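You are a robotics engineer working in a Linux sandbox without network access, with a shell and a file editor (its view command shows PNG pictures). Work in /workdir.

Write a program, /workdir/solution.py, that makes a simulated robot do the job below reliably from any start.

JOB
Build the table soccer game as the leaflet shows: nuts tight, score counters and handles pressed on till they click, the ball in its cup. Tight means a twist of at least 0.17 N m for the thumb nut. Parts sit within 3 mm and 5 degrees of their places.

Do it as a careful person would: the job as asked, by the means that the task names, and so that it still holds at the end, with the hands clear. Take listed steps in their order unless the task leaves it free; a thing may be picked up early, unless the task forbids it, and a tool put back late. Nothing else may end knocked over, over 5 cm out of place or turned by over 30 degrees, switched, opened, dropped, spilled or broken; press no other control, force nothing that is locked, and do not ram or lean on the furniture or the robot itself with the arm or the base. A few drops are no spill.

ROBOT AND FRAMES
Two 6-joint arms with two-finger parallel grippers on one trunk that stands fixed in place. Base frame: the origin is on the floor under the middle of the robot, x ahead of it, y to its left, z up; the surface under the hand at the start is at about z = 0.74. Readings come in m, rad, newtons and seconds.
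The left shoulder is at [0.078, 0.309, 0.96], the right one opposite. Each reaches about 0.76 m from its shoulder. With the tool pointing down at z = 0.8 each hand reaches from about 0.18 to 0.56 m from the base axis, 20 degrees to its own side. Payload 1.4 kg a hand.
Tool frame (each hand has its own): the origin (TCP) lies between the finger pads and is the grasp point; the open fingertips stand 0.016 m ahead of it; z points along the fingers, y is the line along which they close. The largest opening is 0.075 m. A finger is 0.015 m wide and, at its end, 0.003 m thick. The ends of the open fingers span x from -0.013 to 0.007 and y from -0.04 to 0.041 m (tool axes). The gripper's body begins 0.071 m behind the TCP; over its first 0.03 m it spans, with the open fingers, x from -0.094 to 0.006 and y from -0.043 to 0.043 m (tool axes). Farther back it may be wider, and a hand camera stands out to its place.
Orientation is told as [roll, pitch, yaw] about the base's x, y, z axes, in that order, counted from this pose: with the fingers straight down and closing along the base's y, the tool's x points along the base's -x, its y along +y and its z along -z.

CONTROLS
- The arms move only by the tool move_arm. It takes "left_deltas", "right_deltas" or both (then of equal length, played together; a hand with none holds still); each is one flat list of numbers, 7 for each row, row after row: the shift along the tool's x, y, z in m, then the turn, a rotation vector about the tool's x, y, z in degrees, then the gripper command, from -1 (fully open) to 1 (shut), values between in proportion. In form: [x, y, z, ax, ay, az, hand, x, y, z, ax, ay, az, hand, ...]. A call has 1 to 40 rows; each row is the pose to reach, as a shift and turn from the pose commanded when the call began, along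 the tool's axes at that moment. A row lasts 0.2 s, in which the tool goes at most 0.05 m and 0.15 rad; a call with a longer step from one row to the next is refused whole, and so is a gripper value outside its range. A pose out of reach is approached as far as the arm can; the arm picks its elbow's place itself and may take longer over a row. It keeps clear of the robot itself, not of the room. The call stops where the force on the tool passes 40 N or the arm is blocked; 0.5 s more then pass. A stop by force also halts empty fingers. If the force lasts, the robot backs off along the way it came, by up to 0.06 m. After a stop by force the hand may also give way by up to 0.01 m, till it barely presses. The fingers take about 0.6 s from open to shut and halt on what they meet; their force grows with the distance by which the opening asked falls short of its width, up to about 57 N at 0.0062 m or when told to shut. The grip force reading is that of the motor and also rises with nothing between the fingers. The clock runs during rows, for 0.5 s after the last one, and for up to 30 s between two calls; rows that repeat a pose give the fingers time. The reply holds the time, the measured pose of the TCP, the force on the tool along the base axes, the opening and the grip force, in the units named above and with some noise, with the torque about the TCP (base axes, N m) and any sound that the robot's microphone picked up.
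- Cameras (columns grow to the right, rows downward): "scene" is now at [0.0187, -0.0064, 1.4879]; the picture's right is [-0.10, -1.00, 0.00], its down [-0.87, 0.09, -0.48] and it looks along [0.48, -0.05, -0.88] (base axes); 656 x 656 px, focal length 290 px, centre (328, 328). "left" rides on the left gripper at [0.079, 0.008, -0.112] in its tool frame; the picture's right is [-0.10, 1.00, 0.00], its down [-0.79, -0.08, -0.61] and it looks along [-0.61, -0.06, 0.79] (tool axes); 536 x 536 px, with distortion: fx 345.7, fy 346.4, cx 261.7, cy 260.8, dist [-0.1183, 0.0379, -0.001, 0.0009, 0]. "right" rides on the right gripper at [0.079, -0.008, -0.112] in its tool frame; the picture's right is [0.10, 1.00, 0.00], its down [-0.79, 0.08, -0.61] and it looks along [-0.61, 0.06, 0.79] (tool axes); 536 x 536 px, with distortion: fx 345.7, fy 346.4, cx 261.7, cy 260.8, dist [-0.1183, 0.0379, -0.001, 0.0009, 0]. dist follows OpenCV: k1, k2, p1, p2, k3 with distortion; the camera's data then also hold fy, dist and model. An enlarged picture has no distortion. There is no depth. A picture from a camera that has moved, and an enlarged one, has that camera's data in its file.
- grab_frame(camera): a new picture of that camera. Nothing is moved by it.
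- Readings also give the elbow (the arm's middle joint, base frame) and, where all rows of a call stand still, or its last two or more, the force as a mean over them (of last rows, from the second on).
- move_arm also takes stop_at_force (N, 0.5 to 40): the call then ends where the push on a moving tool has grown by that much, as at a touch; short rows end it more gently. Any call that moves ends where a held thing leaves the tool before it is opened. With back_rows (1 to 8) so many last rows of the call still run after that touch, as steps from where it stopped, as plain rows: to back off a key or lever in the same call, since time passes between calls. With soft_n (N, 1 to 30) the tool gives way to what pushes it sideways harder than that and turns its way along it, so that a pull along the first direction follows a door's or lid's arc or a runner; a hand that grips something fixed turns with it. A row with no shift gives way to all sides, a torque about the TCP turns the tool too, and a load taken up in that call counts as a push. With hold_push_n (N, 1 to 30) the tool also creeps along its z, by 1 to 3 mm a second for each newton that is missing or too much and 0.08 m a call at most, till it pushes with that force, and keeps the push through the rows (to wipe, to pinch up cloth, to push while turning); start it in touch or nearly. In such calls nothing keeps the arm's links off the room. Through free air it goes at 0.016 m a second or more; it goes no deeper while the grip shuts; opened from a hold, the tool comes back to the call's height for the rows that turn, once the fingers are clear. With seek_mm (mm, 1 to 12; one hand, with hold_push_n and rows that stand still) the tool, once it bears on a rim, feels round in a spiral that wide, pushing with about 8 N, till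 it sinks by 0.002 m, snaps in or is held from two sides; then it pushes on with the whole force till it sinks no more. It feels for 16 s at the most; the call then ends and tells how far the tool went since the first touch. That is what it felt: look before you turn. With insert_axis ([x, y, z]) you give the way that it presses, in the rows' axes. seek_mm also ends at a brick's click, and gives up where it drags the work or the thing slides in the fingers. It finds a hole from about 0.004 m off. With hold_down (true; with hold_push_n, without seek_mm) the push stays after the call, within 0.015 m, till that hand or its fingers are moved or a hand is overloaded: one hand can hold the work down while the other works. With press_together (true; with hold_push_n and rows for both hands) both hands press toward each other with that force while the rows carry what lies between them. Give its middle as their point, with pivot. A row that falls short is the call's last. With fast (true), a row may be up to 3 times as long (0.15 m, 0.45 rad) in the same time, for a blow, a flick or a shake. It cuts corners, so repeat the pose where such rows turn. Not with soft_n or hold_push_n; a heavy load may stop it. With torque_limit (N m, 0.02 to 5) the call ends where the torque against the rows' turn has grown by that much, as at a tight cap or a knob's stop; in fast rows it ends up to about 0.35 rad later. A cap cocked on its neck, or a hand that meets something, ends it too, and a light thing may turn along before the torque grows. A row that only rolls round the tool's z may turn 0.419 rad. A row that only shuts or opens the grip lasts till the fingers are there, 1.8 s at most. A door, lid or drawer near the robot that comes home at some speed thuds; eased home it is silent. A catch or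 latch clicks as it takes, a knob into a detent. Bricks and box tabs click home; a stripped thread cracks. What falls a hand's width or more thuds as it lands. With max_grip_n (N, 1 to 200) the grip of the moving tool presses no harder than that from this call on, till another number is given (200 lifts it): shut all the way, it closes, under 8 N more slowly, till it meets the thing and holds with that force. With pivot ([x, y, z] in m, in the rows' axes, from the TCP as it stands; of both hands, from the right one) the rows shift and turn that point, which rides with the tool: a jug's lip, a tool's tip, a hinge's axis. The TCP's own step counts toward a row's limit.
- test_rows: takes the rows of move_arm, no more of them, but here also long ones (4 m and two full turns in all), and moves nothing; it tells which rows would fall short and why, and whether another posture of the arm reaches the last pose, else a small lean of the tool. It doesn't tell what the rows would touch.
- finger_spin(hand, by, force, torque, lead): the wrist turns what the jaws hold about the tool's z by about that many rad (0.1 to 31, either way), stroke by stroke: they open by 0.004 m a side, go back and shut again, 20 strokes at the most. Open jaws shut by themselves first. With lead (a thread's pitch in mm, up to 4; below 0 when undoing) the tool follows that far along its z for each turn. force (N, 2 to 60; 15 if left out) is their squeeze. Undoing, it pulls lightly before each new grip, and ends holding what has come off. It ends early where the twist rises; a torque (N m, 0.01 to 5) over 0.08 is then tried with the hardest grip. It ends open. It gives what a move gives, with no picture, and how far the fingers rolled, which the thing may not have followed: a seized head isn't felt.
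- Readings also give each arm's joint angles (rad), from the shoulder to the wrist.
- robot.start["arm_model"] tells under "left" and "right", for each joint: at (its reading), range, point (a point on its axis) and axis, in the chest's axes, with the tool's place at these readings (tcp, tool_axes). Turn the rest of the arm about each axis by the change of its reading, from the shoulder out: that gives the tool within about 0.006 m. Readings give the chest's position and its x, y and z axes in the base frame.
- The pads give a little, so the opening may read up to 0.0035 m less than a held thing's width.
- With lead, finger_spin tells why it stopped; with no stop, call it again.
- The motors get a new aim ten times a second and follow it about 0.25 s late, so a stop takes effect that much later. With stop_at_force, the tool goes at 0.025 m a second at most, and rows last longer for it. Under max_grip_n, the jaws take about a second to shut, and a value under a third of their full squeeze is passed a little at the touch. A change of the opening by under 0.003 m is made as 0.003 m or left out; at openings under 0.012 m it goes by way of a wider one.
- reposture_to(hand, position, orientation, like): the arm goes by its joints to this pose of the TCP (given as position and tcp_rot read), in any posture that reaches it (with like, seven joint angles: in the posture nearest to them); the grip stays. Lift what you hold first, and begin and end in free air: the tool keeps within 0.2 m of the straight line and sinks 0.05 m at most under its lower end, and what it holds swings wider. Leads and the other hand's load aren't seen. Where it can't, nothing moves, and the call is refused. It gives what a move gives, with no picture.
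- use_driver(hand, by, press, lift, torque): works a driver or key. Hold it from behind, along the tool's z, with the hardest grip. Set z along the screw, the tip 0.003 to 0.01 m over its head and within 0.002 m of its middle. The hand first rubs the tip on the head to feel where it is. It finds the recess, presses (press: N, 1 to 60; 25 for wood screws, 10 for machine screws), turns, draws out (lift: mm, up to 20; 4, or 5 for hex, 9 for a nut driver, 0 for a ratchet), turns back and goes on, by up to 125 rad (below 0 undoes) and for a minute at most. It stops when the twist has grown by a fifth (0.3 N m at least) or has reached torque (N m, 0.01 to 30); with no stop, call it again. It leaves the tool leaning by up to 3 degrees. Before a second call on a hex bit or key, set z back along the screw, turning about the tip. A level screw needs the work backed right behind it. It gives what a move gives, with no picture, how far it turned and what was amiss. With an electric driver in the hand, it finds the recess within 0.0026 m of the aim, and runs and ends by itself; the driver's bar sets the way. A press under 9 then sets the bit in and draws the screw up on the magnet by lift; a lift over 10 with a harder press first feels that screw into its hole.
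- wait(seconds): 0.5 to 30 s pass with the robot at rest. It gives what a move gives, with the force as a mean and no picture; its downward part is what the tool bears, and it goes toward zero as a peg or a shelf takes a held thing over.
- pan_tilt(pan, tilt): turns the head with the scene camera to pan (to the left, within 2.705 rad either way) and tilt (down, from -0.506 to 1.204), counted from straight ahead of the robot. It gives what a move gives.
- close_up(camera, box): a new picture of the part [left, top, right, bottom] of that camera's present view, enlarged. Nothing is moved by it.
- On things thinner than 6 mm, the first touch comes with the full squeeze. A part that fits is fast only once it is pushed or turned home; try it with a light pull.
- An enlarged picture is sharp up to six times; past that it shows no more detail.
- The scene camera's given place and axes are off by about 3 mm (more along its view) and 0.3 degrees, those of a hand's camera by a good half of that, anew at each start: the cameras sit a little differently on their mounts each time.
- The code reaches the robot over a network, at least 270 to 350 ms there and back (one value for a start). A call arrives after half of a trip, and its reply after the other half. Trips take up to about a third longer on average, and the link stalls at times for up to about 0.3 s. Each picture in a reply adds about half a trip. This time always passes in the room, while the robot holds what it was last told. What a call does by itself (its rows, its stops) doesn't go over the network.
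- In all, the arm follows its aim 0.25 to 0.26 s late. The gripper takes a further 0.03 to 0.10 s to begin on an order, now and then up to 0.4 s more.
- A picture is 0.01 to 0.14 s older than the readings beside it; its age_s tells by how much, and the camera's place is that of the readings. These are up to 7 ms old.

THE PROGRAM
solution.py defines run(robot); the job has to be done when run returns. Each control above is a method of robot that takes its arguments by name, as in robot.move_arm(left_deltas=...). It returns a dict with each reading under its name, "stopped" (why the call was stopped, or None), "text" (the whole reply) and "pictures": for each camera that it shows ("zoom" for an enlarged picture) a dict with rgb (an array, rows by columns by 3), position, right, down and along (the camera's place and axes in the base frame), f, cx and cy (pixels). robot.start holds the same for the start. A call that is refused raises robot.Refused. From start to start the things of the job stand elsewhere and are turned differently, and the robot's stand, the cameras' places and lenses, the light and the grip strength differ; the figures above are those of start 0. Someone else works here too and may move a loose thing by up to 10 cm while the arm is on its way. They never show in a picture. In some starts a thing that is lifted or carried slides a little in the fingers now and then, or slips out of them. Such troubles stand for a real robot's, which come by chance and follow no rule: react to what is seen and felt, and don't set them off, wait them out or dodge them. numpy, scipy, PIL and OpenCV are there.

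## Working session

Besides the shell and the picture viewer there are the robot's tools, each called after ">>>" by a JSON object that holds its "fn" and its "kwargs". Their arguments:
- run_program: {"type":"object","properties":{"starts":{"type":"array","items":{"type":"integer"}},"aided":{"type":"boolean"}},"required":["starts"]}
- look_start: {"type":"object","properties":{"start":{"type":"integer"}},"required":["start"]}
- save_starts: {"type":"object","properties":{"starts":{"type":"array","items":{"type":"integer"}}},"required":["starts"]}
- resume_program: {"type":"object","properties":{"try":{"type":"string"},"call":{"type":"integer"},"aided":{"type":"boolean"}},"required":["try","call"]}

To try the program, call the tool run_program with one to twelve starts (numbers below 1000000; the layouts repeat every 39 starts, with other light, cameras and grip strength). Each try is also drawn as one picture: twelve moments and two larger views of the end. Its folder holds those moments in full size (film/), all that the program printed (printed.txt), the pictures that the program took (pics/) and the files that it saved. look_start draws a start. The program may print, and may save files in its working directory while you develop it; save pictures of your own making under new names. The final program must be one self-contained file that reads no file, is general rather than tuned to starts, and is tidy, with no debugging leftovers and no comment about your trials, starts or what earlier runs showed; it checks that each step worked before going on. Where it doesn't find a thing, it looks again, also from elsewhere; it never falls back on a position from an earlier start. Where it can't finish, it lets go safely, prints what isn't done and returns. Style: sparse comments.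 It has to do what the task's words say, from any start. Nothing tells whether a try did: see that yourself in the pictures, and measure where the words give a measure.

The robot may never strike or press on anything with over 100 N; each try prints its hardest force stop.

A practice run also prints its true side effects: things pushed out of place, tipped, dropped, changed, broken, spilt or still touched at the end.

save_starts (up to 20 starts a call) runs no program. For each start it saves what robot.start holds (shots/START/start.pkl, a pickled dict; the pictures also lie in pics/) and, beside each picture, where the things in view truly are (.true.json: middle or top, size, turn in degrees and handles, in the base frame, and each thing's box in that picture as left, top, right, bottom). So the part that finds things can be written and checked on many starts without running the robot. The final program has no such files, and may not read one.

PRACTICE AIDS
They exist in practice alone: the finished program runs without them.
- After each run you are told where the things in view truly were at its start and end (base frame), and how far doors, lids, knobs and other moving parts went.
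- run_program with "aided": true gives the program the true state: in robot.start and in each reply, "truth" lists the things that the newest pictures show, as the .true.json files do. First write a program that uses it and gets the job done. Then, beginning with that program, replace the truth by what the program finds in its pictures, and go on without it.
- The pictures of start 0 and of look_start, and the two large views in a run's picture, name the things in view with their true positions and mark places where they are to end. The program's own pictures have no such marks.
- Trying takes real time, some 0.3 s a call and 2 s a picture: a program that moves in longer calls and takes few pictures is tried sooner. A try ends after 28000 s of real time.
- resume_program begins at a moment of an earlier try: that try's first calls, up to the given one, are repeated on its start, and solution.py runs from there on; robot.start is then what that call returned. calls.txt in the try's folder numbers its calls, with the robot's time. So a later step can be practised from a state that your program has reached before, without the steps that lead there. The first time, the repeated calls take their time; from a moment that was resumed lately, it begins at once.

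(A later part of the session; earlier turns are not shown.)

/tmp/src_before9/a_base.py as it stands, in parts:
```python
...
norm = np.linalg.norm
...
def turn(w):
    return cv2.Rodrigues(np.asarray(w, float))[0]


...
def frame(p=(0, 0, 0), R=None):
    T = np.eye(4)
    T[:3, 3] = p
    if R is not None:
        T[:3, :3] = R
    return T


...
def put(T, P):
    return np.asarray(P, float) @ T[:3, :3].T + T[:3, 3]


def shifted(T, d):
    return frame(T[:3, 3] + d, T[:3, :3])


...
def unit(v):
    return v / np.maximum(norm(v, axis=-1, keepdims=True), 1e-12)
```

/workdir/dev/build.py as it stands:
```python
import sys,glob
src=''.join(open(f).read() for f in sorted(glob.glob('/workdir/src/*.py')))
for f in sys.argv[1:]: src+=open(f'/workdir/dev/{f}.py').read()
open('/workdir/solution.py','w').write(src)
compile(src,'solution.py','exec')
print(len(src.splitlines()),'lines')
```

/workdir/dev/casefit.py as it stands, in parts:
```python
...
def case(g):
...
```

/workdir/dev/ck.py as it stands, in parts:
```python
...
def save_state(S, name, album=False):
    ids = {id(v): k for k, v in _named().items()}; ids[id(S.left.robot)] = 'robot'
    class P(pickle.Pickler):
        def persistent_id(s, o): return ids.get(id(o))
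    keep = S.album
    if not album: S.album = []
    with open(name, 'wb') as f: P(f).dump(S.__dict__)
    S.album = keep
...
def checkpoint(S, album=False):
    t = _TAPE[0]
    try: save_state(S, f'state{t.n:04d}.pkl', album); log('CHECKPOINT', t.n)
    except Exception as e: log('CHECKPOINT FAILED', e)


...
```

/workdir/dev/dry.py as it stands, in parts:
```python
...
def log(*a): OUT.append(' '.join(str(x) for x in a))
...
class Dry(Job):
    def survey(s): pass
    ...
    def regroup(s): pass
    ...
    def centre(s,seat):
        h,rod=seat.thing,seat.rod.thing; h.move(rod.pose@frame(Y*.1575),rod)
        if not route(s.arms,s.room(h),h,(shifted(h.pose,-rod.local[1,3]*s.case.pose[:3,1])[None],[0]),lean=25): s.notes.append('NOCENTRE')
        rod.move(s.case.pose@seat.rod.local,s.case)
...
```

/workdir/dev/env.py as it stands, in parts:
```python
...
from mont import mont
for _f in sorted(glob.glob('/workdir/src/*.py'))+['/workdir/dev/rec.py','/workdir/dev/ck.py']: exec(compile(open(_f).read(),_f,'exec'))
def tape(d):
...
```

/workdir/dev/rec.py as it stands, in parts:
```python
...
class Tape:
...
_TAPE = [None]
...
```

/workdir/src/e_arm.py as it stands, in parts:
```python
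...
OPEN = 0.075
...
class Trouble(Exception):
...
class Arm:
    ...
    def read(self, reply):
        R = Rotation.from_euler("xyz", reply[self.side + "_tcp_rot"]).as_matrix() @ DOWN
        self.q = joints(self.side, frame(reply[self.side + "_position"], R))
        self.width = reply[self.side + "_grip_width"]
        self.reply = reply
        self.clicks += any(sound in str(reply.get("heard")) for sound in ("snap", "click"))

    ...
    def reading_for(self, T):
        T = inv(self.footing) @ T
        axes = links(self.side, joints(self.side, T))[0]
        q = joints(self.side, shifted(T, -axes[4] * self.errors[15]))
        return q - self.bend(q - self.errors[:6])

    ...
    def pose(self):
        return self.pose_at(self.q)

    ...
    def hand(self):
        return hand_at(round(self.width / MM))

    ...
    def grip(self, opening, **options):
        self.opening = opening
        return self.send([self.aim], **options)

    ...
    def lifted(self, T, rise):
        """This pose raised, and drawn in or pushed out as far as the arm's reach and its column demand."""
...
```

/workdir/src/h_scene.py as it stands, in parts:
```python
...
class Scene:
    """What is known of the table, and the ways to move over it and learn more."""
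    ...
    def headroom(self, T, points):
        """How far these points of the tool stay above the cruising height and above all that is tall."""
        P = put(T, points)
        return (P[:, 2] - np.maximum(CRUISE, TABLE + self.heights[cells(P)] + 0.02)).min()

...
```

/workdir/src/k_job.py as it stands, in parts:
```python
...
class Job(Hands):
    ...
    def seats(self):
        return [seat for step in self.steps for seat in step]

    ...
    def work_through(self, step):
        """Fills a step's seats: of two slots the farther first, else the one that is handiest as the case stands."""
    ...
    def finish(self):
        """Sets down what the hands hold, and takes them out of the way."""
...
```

```bash
cd /workdir/dev; sed -i 's/,lean=25)/)/' dry.py; cat > dr.sh <<'EOF'
#!/bin/bash
cat /tmp/d0.txt /tmp/d1.txt | sed "s/'carry': /c/; s/'haul': /h/; s/'tow': /t/; s/HAUL//g; s/H40.40/H/g; s/ball rise/br/; s/ N2[0-9][0-9]/ N/g" | cut -c1-${1:-330}
EOF
chmod +x dr.sh; export OMP_NUM_THREADS=1; (timeout 570 python3 dry.py 0 2 4 6 8 10 12 14 16 18 20 22 24 26 > /tmp/d0.txt 2>&1 &  timeout 570 python3 dry.py 1 3 5 7 9 11 13 15 17 19 21 23 25 > /tmp/d1.txt 2>&1; wait); ./dr.sh
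```

```text
0 ok 40s {c33, h3, t0} (389,-200,5) N N N174 N C22/0 C20/14 (384,-40,0) H H39/37 H39/40 H31/33 (459,-30,11) br 0 tilt 0 open 38
2 ok 45s {c35, h4, t2} (374,-190,11) N N N (399,-219,0) N tow:red score C40/14 tow:blue scor C23/0 (374,-40,0) H H H35/36 H35/40 (459,-30,11) br 0 tilt 0 open 38
4 ok 41s {c30, h5, t2} (369,-170,35) N N N (424,-70,0) tow:thumb nut N C32/0 tow:handle (329,-50,0) C26/7 H H39/40 H (414,-40,0) H (459,-30,11) br 0 tilt 0 open 38
6 ok 47s {c36, h4, t0} (374,-180,32) N N N (429,-290,41) N C40/0 C24/7 (369,-40,0) H H H35/35 H33/40 (459,-30,12) br 0 tilt 7 open 38
8 ok 34s {c30, h4, t0} (379,-180,29) N N N (394,-190,0) N C23/14 C40/14 (374,-40,0) H H H34/35 H34/40 (459,-30,11) br 0 tilt 0 open 38
10 ok 41s {c31, h3, t3} (389,-190,6) N N N180 tow:thumb nut N198 C22/0 tow:red score C0/14 (369,-40,0) H H40/37 H34/35 tow:handle H34/40 (459,-30,12) br 0 tilt 0 open 38
12 ok 34s {c32, h5, t0} (359,-140,38) N N N (389,-60,0) N C40/7 (319,-50,0) C26/7 H H H39/40 (414,-40,0) H (459,-30,11) br 0 tilt 0 open 38
14 ok 37s {c30, h5, t0} (384,-190,20) N N N (394,-50,0) N C0/0 (374,-170,0) C26/0 (389,-50,0) H39/40 H H34/40 H33/34 (444,-80,11) br 16 tilt 7 open 28
16 ok 33s {c29, h5, t0} (349,-160,23) N N N (444,-60,0) N C40/0 (324,-50,0) C26/7 H H H (414,-40,0) H38/40 (459,-30,11) br 0 tilt 0 open 38
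18 ok 59s {c32, h5, t1} (364,-200,14) N N N tow:thumb nut (404,-219,8) N C28/7 C22/0 (319,-50,0) H H H (329,-70,-5) H30/40 (459,-30,11) br 0 tilt 0 open 38
20 ok 50s {c33, h4, t1} (379,-190,26) N N N tow:handle (399,-219,0) N C40/14 C23/0 (374,-40,0) H H H33/33 H34/40 (459,-30,11) br 0 tilt 0 open 38
22 ok 41s {c32, h4, t2} (384,-190,23) N N N (399,-219,0) tow:thumb nut N C40/14 tow:blue scor C23/0 (374,-40,0) H H H35/36 H35/40 (459,-30,11) br 0 tilt 7 open 38
24 ok 42s {c31, h5, t0} (359,-170,17) N N N (409,-70,0) N C34/7 (319,-50,0) C26/7 H H H (404,-40,0) H39/40 (409,-40,14) br 16 tilt 14 open 28
1 ok 51s {c31, h5, t1} (339,-130,35) N N N (389,-60,0) N C19/14 (324,-60,0) tow:blue scor C26/7 H H H (404,-40,0) H (459,-9,11) br 0 tilt 0 open 38
3 ok 46s {c31, h5, t3} (374,-180,32) tow:goal N N N (389,-50,0) tow:thumb nut N C38/14 (319,-50,0) C27/0 H H H (404,-40,0) tow:handle H (459,-30,12) br 0 tilt 0 open 38
5 ok 47s {c34, h5, t0} (349,-140,20) N N N198 (434,-70,0) N C40/0 (324,-60,0) C26/7 H H H40/39 (399,-50,0) H39/40 (454,-80,8) br 0 tilt 14 open 38
7 ok 63s {c33, h6, t1} tow:thumb nut (374,-180,32) N N N (419,-230,41) N C40/0 C22/0 (309,-60,0) H H H33/40 (329,-100,0) (379,-120,0) H (444,-160,5) br 16 tilt 7 open 28 handle of the red defense rod: it cannot be brought to its place
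9 ok 35s {c36, h5, t0} (359,-180,17) N N N (409,-50,0) N C40/0 (319,-50,0) C25/7 H H H39/40 (414,-40,0) H (459,-30,11) br 0 tilt 7 open 38
11 ok 37s {c33, h4, t0} (379,-190,29) N N N (399,-219,0) N C40/7 C22/0 (374,-40,0) H H H33/35 H34/40 (459,-30,11) br 0 tilt 0 open 38
13 ok 38s {c28, h4, t2} (369,-190,14) N N N (399,-210,-3) tow:thumb nut N C40/7 C22/0 (374,-60,0) H H H34/35 tow:handle H34/40 (459,-40,8) br 0 tilt 0 open 38
15 ok 43s {c34, h4, t0} (384,-170,-174) N N N174 (394,-219,-171) N C23/0 C40/15 (379,-40,179) H H H34/40 H34/32 (379,-160,-168) br 4 tilt 14 open 28
17 ok 44s {c31, h4, t0} (384,-190,20) N N N (399,-219,0) N C40/7 C23/0 (374,-40,0) H H40/34 H33/35 H34/40 (439,-130,0) br 16 tilt 7 open 28
19 ok 35s {c33, h4, t1} (379,-190,29) N N N (399,-219,0) N C28/7 C22/0 (379,-40,0) H H H34/40 tow:handle H33/35 (459,-30,11) br 0 tilt 0 open 38
21 ok 37s {c34, h5, t0} (369,-170,14) N N N (419,-60,0) N C35/0 (349,-60,0) C23/7 H H H37/37 (414,-40,0) H (459,-30,11) br 0 tilt 0 open 38
23 ok 45s {c34, h3, t2} (389,-190,5) N N N180 N198 C22/0 tow:red score C0/0 (379,-40,0) H H H34/40 tow:handle H34/34 (459,-30,12) br 0 tilt 0 open 38
25 ok 35s {c30, h4, t1} (369,-200,11) N N N (404,-239,11) N C40/14 C23/0 (359,-40,0) H H H37/38 tow:handle H34/40 (454,-30,11) br 0 tilt 7 open 38
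```

```bash
cd /workdir; cat > dev/x8.py <<'EOF'


# ======================== dev scenarios
class Cap(BaseException): pass
DROPS = {}
_travel = Scene.travel
def _dropping(self, arm, T, rest=2, alone=True):
    if _TAPE[0].t > CAP: raise Cap()
    load = self.load(arm)
    key = load and next((k for k in DROPS if k in load.kind.name and DROPS[k]), None)
    if key and (DROPS[key][0] == 'table' or norm((T @ load.local - self.case.pose)[:2, 3]) < 0.22):
        where = DROPS[key].pop(0)
        P = np.r_[arm.hand.corners, put(load.local, load.body.corners)]
        if where == 'table':
            W = shifted(arm.pose, 0.03 * unit((T - arm.pose)[:3, 3] * [1, 1, 0]))
        else:
            d = (self.case.pose - T @ load.local)[:3, 3] * [1, 1, 0]
            W = shifted(T, d * min(0.075 / norm(d), 1) + [0, 0.01, 0])
            W = W @ frame(R=turn(Z * 0.25 * np.sign(arm.reading_for(W)[5])))
        _travel(self, arm, arm.lifted(W, max(-self.headroom(W, P), 0)), 0)
        log('TEST DROP', load.kind.name, where, load.pose[:3, 3] * 1000)
        arm.grip(OPEN)
        raise Trouble('test drop')
    return _travel(self, arm, T, rest, alone)
Scene.travel = _dropping


def run(robot):
    robot = Tape(robot)
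    S = Job(robot)
    start = int(os.getcwd().split('start')[-1])
    steps, drops, light = PLANS.get(start, (range(8), {}, False))
    DROPS.update(drops)
    S.steps = [S.steps[i][:1] if light and i in (4, 5, 6) else S.steps[i] for i in steps]
    if light: S.screw = S.clamp = S.centre = lambda seat: None
    try:
        S.survey(); checkpoint(S, True)
        for step in S.steps:
            try: S.work_through(step)
            except Trouble as e:
                log('GAVE UP', e); print('GAVE UP', e)
                if not GO_ON: break
                try: S.regroup()
                except Trouble: pass
        S.finish()
        log('END', [s.name for s in S.seats() if not s.done]); print('not done:', [s.name for s in S.seats() if not s.done])
    except (Exception, Cap):
        log(traceback.format_exc()); print(traceback.format_exc()[-300:]); checkpoint(S)
EOF
cat > dev/_cfg.py <<'EOF'
CAP, GO_ON = 2000, True
A, B = ((5, 7), {}, False), ((1, 2, 3, 6), {}, False)
PLANS = {0: A, 15: A, 16: A, 1: B, 6: B, 8: B,
         3: ((0, 1, 3), {'goal': ['table', 'case'], ' rod': ['table', 'case'], 'rail': ['case']}, False),
         5: ((1, 2, 3, 4, 5, 6, 7), {'nut': ['case'], 'handle': ['case'], 'counter': ['case'], 'ball': ['case']}, True)}
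EOF
sed -i 's/^    try: save_state(S, f/    try: save_state(S, f/' dev/ck.py; python3 - <<'EOF'
p='/workdir/dev/ck.py'; s=open(p).read()
s=s.replace("P(f).dump(S.__dict__)","P(f).dump({k: v for k, v in S.__dict__.items() if not callable(v)})")
open(p,'w').write(s)
EOF
python3 dev/build.py rec ck _cfg x8
```

```text
2473 lines
```

>>> {"fn": "run_program", "kwargs": {"starts": [0,15,16,1,6,8,3,5]}}

```text
start 0: the program ran to its end; ended at 1136 s after 511 calls; force stops 0; side effects: none; picture: runs/041_start0/film.png
truly, at the start (base frame, m): soccer game case middle [0.509, -0.195, 0.781], turned -90.0 degrees; red defense rod middle [0.52, 0.379, 0.776], turned -87.0 degrees; blue attack rod middle [0.514, 0.289, 0.776], turned -95.0 degrees; red attack rod middle [0.524, 0.424, 0.776], turned -95.0 degrees; blue defense rod middle [0.517, 0.334, 0.776], turned -87.0 degrees; goal middle [0.298, -0.094, 0.76], turned 92.0 degrees; side rail middle [0.505, -0.058, 0.746], turned -95.0 degrees; goal middle [0.376, -0.514, 0.76], turned 162.0 degrees; side rail middle [0.504, -0.417, 0.746], turned -93.0 degrees; rod handle middle [0.347, 0.053, 0.75], turned 179.0 degrees; thumb nut middle [0.551, 0.213, 0.746], turned 43.0 degrees; rod handle middle [0.39, 0.025, 0.75], turned 0.0 degrees; thumb nut middle [0.473, 0.196, 0.746], turned -85.0 degrees; rod handle middle [0.468, 0.054, 0.75], turned -172.0 degrees; thumb nut middle [0.299, 0.194, 0.746], turned 44.0 degrees; rod handle middle [0.51, 0.025, 0.75], turned 0.0 degrees
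truly, at the end (base frame, m): soccer game case middle [0.465, -0.028, 0.781], turned -77.0 degrees; red defense rod middle [0.52, 0.379, 0.776], turned -87.0 degrees; blue attack rod middle [0.514, 0.289, 0.776], turned -95.0 degrees; red attack rod middle [0.524, 0.424, 0.776], turned -95.0 degrees; blue defense rod middle [0.517, 0.334, 0.776], turned -87.0 degrees; goal middle [0.316, 0.293, 0.76], turned 90.0 degrees; side rail middle [0.5, -0.491, 0.746], turned -105.0 degrees; goal middle [0.376, -0.514, 0.76], turned 162.0 degrees; side rail middle [0.504, -0.417, 0.746], turned -93.0 degrees; small ball middle [0.321, -0.13, 0.788], turned 91.0 degrees; rod handle middle [0.304, -0.449, 0.75], turned 0.0 degrees; thumb nut middle [0.551, 0.213, 0.746], turned 43.0 degrees; rod handle middle [0.291, -0.523, 0.75], turned -180.0 degrees; thumb nut middle [0.473, 0.196, 0.746], turned -85.0 degrees; rod handle middle [0.377, 0.2, 0.75], turned -135.0 degrees; thumb nut middle [0.299, 0.194, 0.746], turned 44.0 degrees
red score counter: a red score counter was not found
not done: []

start 15: the program ran to its end; ended at 1027 s after 446 calls; force stops 0; side effects: none; picture: runs/041_start15/film.png
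truly, at the start (base frame, m): soccer game case middle [0.51, -0.156, 0.781], turned 92.0 degrees; red defense rod middle [0.6, 0.41, 0.776], turned -85.0 degrees; blue attack rod middle [0.592, 0.321, 0.776], turned -95.0 degrees; red attack rod middle [0.604, 0.455, 0.776], turned -95.0 degrees; blue defense rod middle [0.596, 0.366, 0.776], turned -85.0 degrees; goal middle [0.504, -0.553, 0.76], turned 6.0 degrees; side rail middle [0.492, 0.219, 0.746], turned -96.0 degrees; goal middle [0.494, -0.496, 0.76], turned 10.0 degrees; side rail middle [0.469, -0.436, 0.746], turned -94.0 degrees; small ball middle [0.414, -0.352, 0.751], turned -108.0 degrees; rod handle middle [0.426, 0.116, 0.75], turned -160.0 degrees; thumb nut middle [0.297, 0.161, 0.746], turned 117.0 degrees; rod handle middle [0.341, -0.008, 0.75], turned -18.0 degrees; thumb nut middle [0.368, 0.333, 0.746], turned -65.0 degrees; rod handle middle [0.451, 0.022, 0.75], turned 156.0 degrees; rod handle middle [0.506, 0.006, 0.75], turned -11.0 degrees
truly, at the end (base frame, m): soccer game case middle [0.386, -0.22, 0.781], turned 93.0 degrees; red defense rod middle [0.6, 0.41, 0.776], turned -85.0 degrees; blue attack rod middle [0.592, 0.321, 0.776], turned -95.0 degrees; red attack rod middle [0.604, 0.455, 0.776], turned -95.0 degrees; blue defense rod middle [0.596, 0.366, 0.776], turned -85.0 degrees; goal middle [0.504, -0.553, 0.76], turned 6.0 degrees; side rail middle [0.492, 0.219, 0.746], turned -96.0 degrees; goal middle [0.494, -0.496, 0.76], turned 10.0 degrees; side rail middle [0.469, -0.436, 0.746], turned -94.0 degrees; small ball middle [0.545, -0.145, 0.788], turned -15.0 degrees; rod handle middle [0.426, 0.116, 0.75], turned -160.0 degrees; thumb nut middle [0.297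, 0.161, 0.746], turned 117.0 degrees; rod handle middle [0.341, -0.008, 0.75], turned -18.0 degrees; thumb nut middle [0.368, 0.333, 0.746], turned -65.0 degrees; rod handle middle [0.451, 0.022, 0.75], turned 156.0 degrees; rod handle middle [0.506, 0.006, 0.75], turned -11.0 degrees
blue score counter: it cannot be brought to its place
blue score counter: it cannot be brought to its place
blue score counter: it cannot be brought to its place
not done: []

start 16: the program ran to its end; ended at 125 s after 62 calls; force stops 0; side effects: none; picture: runs/041_start16/film.png
truly, at the start (base frame, m): soccer game case middle [0.531, -0.077, 0.781], turned -87.0 degrees; red defense rod middle [0.465, 0.519, 0.776], turned -139.0 degrees; blue attack rod middle [0.474, 0.429, 0.776], turned -139.0 degrees; red attack rod middle [0.461, 0.563, 0.776], turned -139.0 degrees; blue defense rod middle [0.47, 0.474, 0.776], turned -139.0 degrees; goal middle [0.306, -0.097, 0.76], turned -73.0 degrees; side rail middle [0.589, 0.352, 0.746], turned -91.0 degrees; goal middle [0.351, -0.257, 0.76], turned -8.0 degrees; side rail middle [0.59, -0.28, 0.746], turned -93.0 degrees; small ball middle [0.465, -0.387, 0.751], turned -31.0 degrees; rod handle middle [0.302, 0.105, 0.75], turned 176.0 degrees; thumb nut middle [0.349, 0.179, 0.746], turned -83.0 degrees; rod handle middle [0.404, 0.168, 0.75], turned -3.0 degrees; thumb nut middle [0.538, 0.231, 0.746], turned 44.0 degrees; rod handle middle [0.471, 0.206, 0.75], turned 174.0 degrees; thumb nut middle [0.364, 0.293, 0.746], turned 53.0 degrees
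truly, at the end (base frame, m): soccer game case middle [0.531, -0.077, 0.781], turned -87.0 degrees; red defense rod middle [0.465, 0.519, 0.776], turned -139.0 degrees; blue attack rod middle [0.474, 0.429, 0.776], turned -139.0 degrees; red attack rod middle [0.461, 0.563, 0.776], turned -139.0 degrees; blue defense rod middle [0.47, 0.474, 0.776], turned -139.0 degrees; goal middle [0.306, -0.097, 0.76], turned -73.0 degrees; side rail middle [0.589, 0.352, 0.746], turned -91.0 degrees; goal middle [0.351, -0.257, 0.76], turned -8.0 degrees; side rail middle [0.59, -0.28, 0.746], turned -93.0 degrees; small ball middle [0.465, -0.387, 0.751], turned -31.0 degrees; rod handle middle [0.302, 0.105, 0.75], turned 176.0 degrees; thumb nut middle [0.349, 0.179, 0.746], turned -83.0 degrees; rod handle middle [0.404, 0.168, 0.75], turned -3.0 degrees; thumb nut middle [0.538, 0.231, 0.746], turned 44.0 degrees; rod handle middle [0.471, 0.206, 0.75], turned 174.0 degrees; thumb nut middle [0.364, 0.293, 0.746], turned 53.0 degrees
, line 1336, in sweep
    self.travel(arm, T[best])
    ~~~~~~~~~~~^^^^^^^^^^^^^^
  File "solution.py", line 2449, in _dropping
    return _travel(self, arm, T, rest, alone)
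  File "solution.py", line 1242, in travel
    raise Trouble("a move was cut short")
<run_path>.Trouble: a move was cut short

start 1: the program ran to its end; ended at 2017 s after 954 calls; force stops 0; side effects: none; picture: runs/041_start1/film.png
truly, at the start (base frame, m): soccer game case middle [0.501, -0.101, 0.781], turned -88.0 degrees; red defense rod middle [0.441, 0.47, 0.776], turned -137.0 degrees; blue attack rod middle [0.466, 0.383, 0.776], turned -138.0 degrees; red attack rod middle [0.428, 0.513, 0.776], turned -138.0 degrees; blue defense rod middle [0.453, 0.427, 0.776], turned -137.0 degrees; goal middle [0.304, -0.313, 0.76], turned -34.0 degrees; side rail middle [0.441, 0.275, 0.746], turned -90.0 degrees; goal middle [0.393, -0.292, 0.76], turned -99.0 degrees; side rail middle [0.471, -0.404, 0.746], turned 102.0 degrees; small ball middle [0.279, -0.142, 0.751], turned 128.0 degrees; rod handle middle [0.297, 0.061, 0.75], turned 164.0 degrees; thumb nut middle [0.288, 0.146, 0.746], turned 56.0 degrees; rod handle middle [0.375, 0.158, 0.75], turned -6.0 degrees; thumb nut middle [0.527, 0.2, 0.746], turned 167.0 degrees; rod handle middle [0.444, 0.108, 0.75], turned -162.0 degrees; thumb nut middle [0.648, 0.205, 0.746], turned -88.0 degrees
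truly, at the end (base frame, m): soccer game case middle [0.39, -0.033, 0.781], turned -85.0 degrees; red defense rod middle [0.291, -0.027, 0.785], turned -175.0 degrees; blue attack rod middle [0.359, -0.047, 0.785], turned 3.0 degrees; red attack rod middle [0.425, -0.016, 0.785], turned -175.0 degrees; blue defense rod middle [0.492, -0.026, 0.785], turned -176.0 degrees; goal middle [0.304, -0.313, 0.76], turned -34.0 degrees; side rail middle [0.383, 0.057, 0.804], turned -85.0 degrees; goal middle [0.505, -0.41, 0.76], turned 49.0 degrees; side rail middle [0.398, -0.122, 0.804], turned 95.0 degrees; small ball middle [0.347, -0.371, 0.751], turned -52.0 degrees; rod handle middle [0.371, -0.186, 0.794], turned 5.0 degrees; rod handle middle [0.412, 0.123, 0.794], turned 5.0 degrees; thumb nut middle [0.527, 0.2, 0.746], turned 167.0 degrees; rod handle middle [0.502, -0.165, 0.794], turned -175.0 degrees; rod handle middle [0.278, 0.111, 0.794], turned 5.0 degrees; thumb nut middle [0.432, 0.205, 0.746], turned 173.0 degrees
side rail: it did not go in
side rail: it did not go in
side rail: it did not go in
^^^
  File "solution.py", line 1714, in take
    self.travel(arm, arm.lifted(planned @ hop.grasp, 0.06))
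    ~~~~~~~~~~~^^^^^^^^^^^^^^^^^^^^^^^^^^^^^^^^^^^^^^^^^^^^
  File "solution.py", line 2433, in _dropping
    if _TAPE[0].t > CAP: raise Cap()
                         ^^^^^^^^^^^
<run_path>.Cap

start 6: the program ran to its end; ended at 2007 s after 892 calls; force stops 0; side effects: none; picture: runs/041_start6/film.png
truly, at the start (base frame, m): soccer game case middle [0.509, -0.245, 0.781], turned -90.0 degrees; red defense rod middle [0.608, 0.341, 0.776], turned -46.0 degrees; blue attack rod middle [0.572, 0.258, 0.776], turned -52.0 degrees; red attack rod middle [0.626, 0.382, 0.776], turned -52.0 degrees; blue defense rod middle [0.59, 0.3, 0.776], turned -46.0 degrees; goal middle [0.394, -0.507, 0.76], turned 161.0 degrees; side rail middle [0.511, 0.157, 0.746], turned -91.0 degrees; goal middle [0.451, -0.403, 0.76], turned -103.0 degrees; side rail middle [0.611, -0.527, 0.746], turned 102.0 degrees; small ball middle [0.581, -0.39, 0.751], turned -150.0 degrees; rod handle middle [0.351, -0.075, 0.75], turned 179.0 degrees; thumb nut middle [0.386, 0.072, 0.746], turned 44.0 degrees; rod handle middle [0.369, 0.006, 0.75], turned -5.0 degrees; thumb nut middle [0.302, -0.102, 0.746], turned 39.0 degrees; rod handle middle [0.416, -0.091, 0.75], turned -163.0 degrees; thumb nut middle [0.471, -0.078, 0.746], turned -178.0 degrees
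truly, at the end (base frame, m): soccer game case middle [0.385, -0.026, 0.781], turned -91.0 degrees; red defense rod middle [0.287, -0.011, 0.785], turned 176.0 degrees; red attack rod middle [0.421, -0.014, 0.785], turned 139.0 degrees; blue defense rod middle [0.489, -0.031, 0.785], turned 179.0 degrees; goal middle [0.393, -0.51, 0.76], turned 160.0 degrees; side rail middle [0.387, 0.063, 0.804], turned -91.0 degrees; goal middle [0.462, -0.376, 0.76], turned -120.0 degrees; side rail middle [0.384, -0.116, 0.804], turned -91.0 degrees; small ball middle [0.581, -0.39, 0.751], turned -150.0 degrees; rod handle middle [0.485, -0.17, 0.794], turned 179.0 degrees; rod handle middle [0.289, 0.128, 0.794], turned -1.0 degrees; thumb nut middle [0.369, -0.405, 0.746], turned -66.0 degrees; rod handle middle [0.35, -0.169, 0.794], turned 179.0 degrees; thumb nut middle [0.307, -0.388, 0.746], turned -44.0 degrees; rod handle middle [0.424, 0.125, 0.794], turned -1.0 degrees; thumb nut middle [0.312, -0.463, 0.746], turned -172.0 degrees
side rail: a move was refused: row 13 steps farther than a row can; nothing moved
handle of the red attack rod: it did not go in
handle of the red attack rod: it did not click
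^^^
  File "solution.py", line 1714, in take
    self.travel(arm, arm.lifted(planned @ hop.grasp, 0.06))
    ~~~~~~~~~~~^^^^^^^^^^^^^^^^^^^^^^^^^^^^^^^^^^^^^^^^^^^^
  File "solution.py", line 2433, in _dropping
    if _TAPE[0].t > CAP: raise Cap()
                         ^^^^^^^^^^^
<run_path>.Cap

start 8: the program ran to its end; ended at 131 s after 60 calls; force stops 0; side effects: none; picture: runs/041_start8/film.png
truly, at the start (base frame, m): soccer game case middle [0.468, -0.149, 0.781], turned -88.0 degrees; red defense rod middle [0.456, 0.432, 0.776], turned -137.0 degrees; blue attack rod middle [0.484, 0.347, 0.776], turned -137.0 degrees; red attack rod middle [0.442, 0.475, 0.776], turned -137.0 degrees; blue defense rod middle [0.47, 0.39, 0.776], turned -137.0 degrees; goal middle [0.253, -0.159, 0.76], turned 83.0 degrees; side rail middle [0.435, 0.175, 0.746], turned -106.0 degrees; goal middle [0.528, -0.34, 0.76], turned 35.0 degrees; side rail middle [0.45, -0.435, 0.746], turned 83.0 degrees; small ball middle [0.34, -0.353, 0.751], turned -102.0 degrees; rod handle middle [0.285, 0.057, 0.75], turned -159.0 degrees; thumb nut middle [0.559, 0.001, 0.746], turned -71.0 degrees; rod handle middle [0.34, 0.075, 0.75], turned 0.0 degrees; thumb nut middle [0.344, -0.001, 0.746], turned -173.0 degrees; rod handle middle [0.404, 0.043, 0.75], turned -163.0 degrees; thumb nut middle [0.243, 0.141, 0.746], turned 106.0 degrees
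truly, at the end (base frame, m): soccer game case middle [0.468, -0.149, 0.781], turned -88.0 degrees; red defense rod middle [0.456, 0.432, 0.776], turned -137.0 degrees; blue attack rod middle [0.484, 0.347, 0.776], turned -137.0 degrees; red attack rod middle [0.442, 0.475, 0.776], turned -137.0 degrees; blue defense rod middle [0.47, 0.39, 0.776], turned -137.0 degrees; goal middle [0.253, -0.159, 0.76], turned 83.0 degrees; side rail middle [0.435, 0.175, 0.746], turned -106.0 degrees; goal middle [0.528, -0.34, 0.76], turned 35.0 degrees; side rail middle [0.45, -0.435, 0.746], turned 83.0 degrees; small ball middle [0.34, -0.353, 0.751], turned -102.0 degrees; rod handle middle [0.285, 0.057, 0.75], turned -159.0 degrees; thumb nut middle [0.559, 0.001, 0.746], turned -71.0 degrees; rod handle middle [0.34, 0.075, 0.75], turned 0.0 degrees; rod handle middle [0.404, 0.043, 0.75], turned -163.0 degrees; thumb nut middle [0.243, 0.141, 0.746], turned 106.0 degrees; rod handle middle [0.457, 0.062, 0.75], turned -4.0 degrees
, line 1336, in sweep
    self.travel(arm, T[best])
    ~~~~~~~~~~~^^^^^^^^^^^^^^
  File "solution.py", line 2449, in _dropping
    return _travel(self, arm, T, rest, alone)
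  File "solution.py", line 1242, in travel
    raise Trouble("a move was cut short")
<run_path>.Trouble: a move was cut short

start 3: the program ran to its end; ended at 1990 s after 848 calls; force stops 0; side effects: none; picture: runs/041_start3/film.png
truly, at the start (base frame, m): soccer game case middle [0.517, -0.105, 0.781], turned -91.0 degrees; red defense rod middle [0.488, 0.501, 0.776], turned -95.0 degrees; blue attack rod middle [0.492, 0.411, 0.776], turned -101.0 degrees; red attack rod middle [0.486, 0.546, 0.776], turned -101.0 degrees; blue defense rod middle [0.49, 0.456, 0.776], turned -95.0 degrees; goal middle [0.56, -0.438, 0.76], turned -9.0 degrees; side rail middle [0.537, 0.335, 0.746], turned 86.0 degrees; goal middle [0.73, -0.227, 0.76], turned 98.0 degrees; side rail middle [0.504, -0.369, 0.746], turned -91.0 degrees; small ball middle [0.643, -0.251, 0.751], turned -67.0 degrees; rod handle middle [0.387, 0.149, 0.75], turned 156.0 degrees; thumb nut middle [0.674, 0.025, 0.746], turned 85.0 degrees; rod handle middle [0.45, 0.138, 0.75], turned -8.0 degrees; thumb nut middle [0.383, 0.031, 0.746], turned -43.0 degrees; rod handle middle [0.454, 0.043, 0.75], turned -158.0 degrees; thumb nut middle [0.554, 0.224, 0.746], turned 75.0 degrees
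truly, at the end (base frame, m): soccer game case middle [0.478, -0.065, 0.781], turned -84.0 degrees; red defense rod middle [0.379, -0.057, 0.785], turned -174.0 degrees; blue attack rod middle [0.491, 0.413, 0.776], turned 92.0 degrees; red attack rod middle [0.513, -0.047, 0.785], turned -174.0 degrees; blue defense rod middle [0.489, 0.458, 0.776], turned 92.0 degrees; goal middle [0.411, -0.44, 0.755], turned -31.0 degrees; side rail middle [0.49, -0.154, 0.804], turned 96.0 degrees; goal middle [0.581, -0.338, 0.76], turned 96.0 degrees; side rail middle [0.479, -0.059, 0.803], turned -57.0 degrees; small ball middle [0.621, -0.254, 0.751], turned -105.0 degrees; rod handle middle [0.387, 0.149, 0.75], turned 156.0 degrees; thumb nut middle [0.674, 0.025, 0.746], turned 85.0 degrees; rod handle middle [0.45, 0.138, 0.75], turned -8.0 degrees; thumb nut middle [0.449, -0.366, 0.746], turned -88.0 degrees; rod handle middle [0.401, -0.307, 0.75], turned 91.0 degrees; thumb nut middle [0.554, 0.224, 0.746], turned 75.0 degrees
goal: test drop
goal: it cannot be brought to its place
goal: it cannot be brought to its place
goal: it cannot be brought to its place
goal: it cannot be brought to its place
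goal: it cannot be brought to its place
goal: it cannot be brought to its place
GAVE UP the goal could not be fitted
red attack rod: test drop
red attack rod: test drop
red defense rod: it did not go in
side rail: test drop
side rail: it cannot be brought to its place
side rail: it cannot be brought to its place
side rail: it cannot be brought to its place
side rail: it cannot be brought to its place
side rail: it cannot be brought to its place
side rail: it cannot be brought to its place
side rail: the way for the case could not be cleared
GAVE UP the side rail could not be fitted
not done: ['goal', 'goal', 'side rail']

start 5: the program ran to its end; ended at 2003 s after 907 calls; force stops 0; side effects: none; picture: runs/041_start5/film.png
truly, at the start (base frame, m): soccer game case middle [0.462, -0.141, 0.781], turned -92.0 degrees; red defense rod middle [0.402, 0.457, 0.776], turned -82.0 degrees; blue attack rod middle [0.39, 0.368, 0.776], turned -92.0 degrees; red attack rod middle [0.407, 0.502, 0.776], turned -92.0 degrees; blue defense rod middle [0.396, 0.412, 0.776], turned -82.0 degrees; goal middle [0.309, -0.321, 0.76], turned -96.0 degrees; side rail middle [0.628, 0.219, 0.746], turned -93.0 degrees; goal middle [0.366, -0.296, 0.76], turned -92.0 degrees; side rail middle [0.432, -0.43, 0.746], turned 101.0 degrees; small ball middle [0.505, -0.326, 0.751], turned -94.0 degrees; rod handle middle [0.258, 0.059, 0.75], turned 160.0 degrees; thumb nut middle [0.329, 0.24, 0.746], turned -158.0 degrees; rod handle middle [0.347, 0.062, 0.75], turned 23.0 degrees; thumb nut middle [0.662, 0.082, 0.746], turned -108.0 degrees; rod handle middle [0.417, 0.128, 0.75], turned 174.0 degrees; thumb nut middle [0.409, 0.204, 0.746], turned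 10.0 degrees
truly, at the end (base frame, m): soccer game case middle [0.473, -0.025, 0.781], turned -78.0 degrees; red defense rod middle [0.374, -0.033, 0.785], turned 12.0 degrees; blue attack rod middle [0.444, -0.041, 0.785], turned -168.0 degrees; red attack rod middle [0.506, -0.009, 0.785], turned -169.0 degrees; blue defense rod middle [0.575, -0.02, 0.785], turned 12.0 degrees; goal middle [0.309, -0.321, 0.76], turned -96.0 degrees; side rail middle [0.458, 0.062, 0.804], turned -79.0 degrees; goal middle [0.304, -0.471, 0.76], turned 47.0 degrees; side rail middle [0.493, -0.111, 0.804], turned 102.0 degrees; thumb nut middle [0.327, 0.036, 0.822], turned 168.0 degrees; rod handle middle [0.41, -0.462, 0.75], turned 152.0 degrees; thumb nut middle [0.662, 0.082, 0.746], turned -108.0 degrees; rod handle middle [0.345, 0.109, 0.793], turned 21.0 degrees; thumb nut middle [0.409, 0.204, 0.746], turned 10.0 degrees; rod handle middle [0.252, -0.223, 0.75], turned 1.0 degrees; red score counter middle [0.427, -0.026, 0.761], turned 89.0 degrees
side rail: the side rail was dropped
side rail: the side rail was dropped
side rail: it did not go in
thumb nut: test drop
red score counter: the red score counter was dropped
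red score counter: test drop
red score counter: it cannot be brought to its place
red score counter: it cannot be brought to its place
red score counter: it cannot be brought to its place
red score counter: it cannot be brought to its place
red score counter: it cannot be brought to its place
GAVE UP the red score counter could not be fitted
ball: test drop
~~~~~~^^^^^^^^^^^^^^^^^^^^^^^^^^^^^^^^^^^^^^^^^^^^^^^^^^^^^^^^
  File "solution.py", line 1336, in sweep
    self.travel(arm, T[best])
    ~~~~~~~~~~~^^^^^^^^^^^^^^
  File "solution.py", line 2433, in _dropping
    if _TAPE[0].t > CAP: raise Cap()
                         ^^^^^^^^^^^
<run_path>.Cap
```

```bash
cd /workdir; ls; wc -l src/*; cat dev/_cfg.py; cat dev/x8.py; cat dev/build.py; ls runs | tail -12
```

```text
dev
pics
runs
shots
solution.py
src
start0
    70 src/a_base.py
    48 src/a_kin.py
    87 src/b_solid.py
    76 src/c_parts.py
    65 src/c_tints.py
   128 src/c_types.py
   198 src/d_fit.py
   285 src/e_arm.py
    80 src/f_calib.py
    82 src/g_find.py
   280 src/h_scene.py
   198 src/i_plan.py
   327 src/j_hands.py
   406 src/k_job.py
  2330 total
CAP, GO_ON = 2000, True
A, B = ((5, 7), {}, False), ((1, 2, 3, 6), {}, False)
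PLANS = {0: A, 15: A, 16: A, 1: B, 6: B, 8: B,
         3: ((0, 1, 3), {'goal': ['table', 'case'], ' rod': ['table', 'case'], 'rail': ['case']}, False),
         5: ((1, 2, 3, 4, 5, 6, 7), {'nut': ['case'], 'handle': ['case'], 'counter': ['case'], 'ball': ['case']}, True)}


# ======================== dev scenarios
class Cap(BaseException): pass
DROPS = {}
_travel = Scene.travel
def _dropping(self, arm, T, rest=2, alone=True):
    if _TAPE[0].t > CAP: raise Cap()
    load = self.load(arm)
    key = load and next((k for k in DROPS if k in load.kind.name and DROPS[k]), None)
    if key and (DROPS[key][0] == 'table' or norm((T @ load.local - self.case.pose)[:2, 3]) < 0.22):
        where = DROPS[key].pop(0)
        P = np.r_[arm.hand.corners, put(load.local, load.body.corners)]
        if where == 'table':
            W = shifted(arm.pose, 0.03 * unit((T - arm.pose)[:3, 3] * [1, 1, 0]))
        else:
            d = (self.case.pose - T @ load.local)[:3, 3] * [1, 1, 0]
            W = shifted(T, d * min(0.075 / norm(d), 1) + [0, 0.01, 0])
            W = W @ frame(R=turn(Z * 0.25 * np.sign(arm.reading_for(W)[5])))
        _travel(self, arm, arm.lifted(W, max(-self.headroom(W, P), 0)), 0)
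        log('TEST DROP', load.kind.name, where, load.pose[:3, 3] * 1000)
        arm.grip(OPEN)
        raise Trouble('test drop')
    return _travel(self, arm, T, rest, alone)
Scene.travel = _dropping


def run(robot):
    robot = Tape(robot)
    S = Job(robot)
    start = int(os.getcwd().split('start')[-1])
    steps, drops, light = PLANS.get(start, (range(8), {}, False))
    DROPS.update(drops)
    S.steps = [S.steps[i][:1] if light and i in (4, 5, 6) else S.steps[i] for i in steps]
    if light: S.screw = S.clamp = S.centre = lambda seat: None
    try:
        S.survey(); checkpoint(S, True)
        for step in S.steps:
            try: S.work_through(step)
            except Trouble as e:
                log('GAVE UP', e); print('GAVE UP', e)
                if not GO_ON: break
                try: S.regroup()
                except Trouble: pass
        S.finish()
        log('END', [s.name for s in S.seats() if not s.done]); print('not done:', [s.name for s in S.seats() if not s.done])
    except (Exception, Cap):
        log(traceback.format_exc()); print(traceback.format_exc()[-300:]); checkpoint(S)
import sys,glob
src=''.join(open(f).read() for f in sorted(glob.glob('/workdir/src/*.py')))
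for f in sys.argv[1:]: src+=open(f'/workdir/dev/{f}.py').read()
open('/workdir/solution.py','w').write(src)
compile(src,'solution.py','exec')
print(len(src.splitlines()),'lines')
040_start0
040_start1
040_start15
040_start8
041_start0
041_start1
041_start15
041_start16
041_start3
041_start5
041_start6
041_start8
```

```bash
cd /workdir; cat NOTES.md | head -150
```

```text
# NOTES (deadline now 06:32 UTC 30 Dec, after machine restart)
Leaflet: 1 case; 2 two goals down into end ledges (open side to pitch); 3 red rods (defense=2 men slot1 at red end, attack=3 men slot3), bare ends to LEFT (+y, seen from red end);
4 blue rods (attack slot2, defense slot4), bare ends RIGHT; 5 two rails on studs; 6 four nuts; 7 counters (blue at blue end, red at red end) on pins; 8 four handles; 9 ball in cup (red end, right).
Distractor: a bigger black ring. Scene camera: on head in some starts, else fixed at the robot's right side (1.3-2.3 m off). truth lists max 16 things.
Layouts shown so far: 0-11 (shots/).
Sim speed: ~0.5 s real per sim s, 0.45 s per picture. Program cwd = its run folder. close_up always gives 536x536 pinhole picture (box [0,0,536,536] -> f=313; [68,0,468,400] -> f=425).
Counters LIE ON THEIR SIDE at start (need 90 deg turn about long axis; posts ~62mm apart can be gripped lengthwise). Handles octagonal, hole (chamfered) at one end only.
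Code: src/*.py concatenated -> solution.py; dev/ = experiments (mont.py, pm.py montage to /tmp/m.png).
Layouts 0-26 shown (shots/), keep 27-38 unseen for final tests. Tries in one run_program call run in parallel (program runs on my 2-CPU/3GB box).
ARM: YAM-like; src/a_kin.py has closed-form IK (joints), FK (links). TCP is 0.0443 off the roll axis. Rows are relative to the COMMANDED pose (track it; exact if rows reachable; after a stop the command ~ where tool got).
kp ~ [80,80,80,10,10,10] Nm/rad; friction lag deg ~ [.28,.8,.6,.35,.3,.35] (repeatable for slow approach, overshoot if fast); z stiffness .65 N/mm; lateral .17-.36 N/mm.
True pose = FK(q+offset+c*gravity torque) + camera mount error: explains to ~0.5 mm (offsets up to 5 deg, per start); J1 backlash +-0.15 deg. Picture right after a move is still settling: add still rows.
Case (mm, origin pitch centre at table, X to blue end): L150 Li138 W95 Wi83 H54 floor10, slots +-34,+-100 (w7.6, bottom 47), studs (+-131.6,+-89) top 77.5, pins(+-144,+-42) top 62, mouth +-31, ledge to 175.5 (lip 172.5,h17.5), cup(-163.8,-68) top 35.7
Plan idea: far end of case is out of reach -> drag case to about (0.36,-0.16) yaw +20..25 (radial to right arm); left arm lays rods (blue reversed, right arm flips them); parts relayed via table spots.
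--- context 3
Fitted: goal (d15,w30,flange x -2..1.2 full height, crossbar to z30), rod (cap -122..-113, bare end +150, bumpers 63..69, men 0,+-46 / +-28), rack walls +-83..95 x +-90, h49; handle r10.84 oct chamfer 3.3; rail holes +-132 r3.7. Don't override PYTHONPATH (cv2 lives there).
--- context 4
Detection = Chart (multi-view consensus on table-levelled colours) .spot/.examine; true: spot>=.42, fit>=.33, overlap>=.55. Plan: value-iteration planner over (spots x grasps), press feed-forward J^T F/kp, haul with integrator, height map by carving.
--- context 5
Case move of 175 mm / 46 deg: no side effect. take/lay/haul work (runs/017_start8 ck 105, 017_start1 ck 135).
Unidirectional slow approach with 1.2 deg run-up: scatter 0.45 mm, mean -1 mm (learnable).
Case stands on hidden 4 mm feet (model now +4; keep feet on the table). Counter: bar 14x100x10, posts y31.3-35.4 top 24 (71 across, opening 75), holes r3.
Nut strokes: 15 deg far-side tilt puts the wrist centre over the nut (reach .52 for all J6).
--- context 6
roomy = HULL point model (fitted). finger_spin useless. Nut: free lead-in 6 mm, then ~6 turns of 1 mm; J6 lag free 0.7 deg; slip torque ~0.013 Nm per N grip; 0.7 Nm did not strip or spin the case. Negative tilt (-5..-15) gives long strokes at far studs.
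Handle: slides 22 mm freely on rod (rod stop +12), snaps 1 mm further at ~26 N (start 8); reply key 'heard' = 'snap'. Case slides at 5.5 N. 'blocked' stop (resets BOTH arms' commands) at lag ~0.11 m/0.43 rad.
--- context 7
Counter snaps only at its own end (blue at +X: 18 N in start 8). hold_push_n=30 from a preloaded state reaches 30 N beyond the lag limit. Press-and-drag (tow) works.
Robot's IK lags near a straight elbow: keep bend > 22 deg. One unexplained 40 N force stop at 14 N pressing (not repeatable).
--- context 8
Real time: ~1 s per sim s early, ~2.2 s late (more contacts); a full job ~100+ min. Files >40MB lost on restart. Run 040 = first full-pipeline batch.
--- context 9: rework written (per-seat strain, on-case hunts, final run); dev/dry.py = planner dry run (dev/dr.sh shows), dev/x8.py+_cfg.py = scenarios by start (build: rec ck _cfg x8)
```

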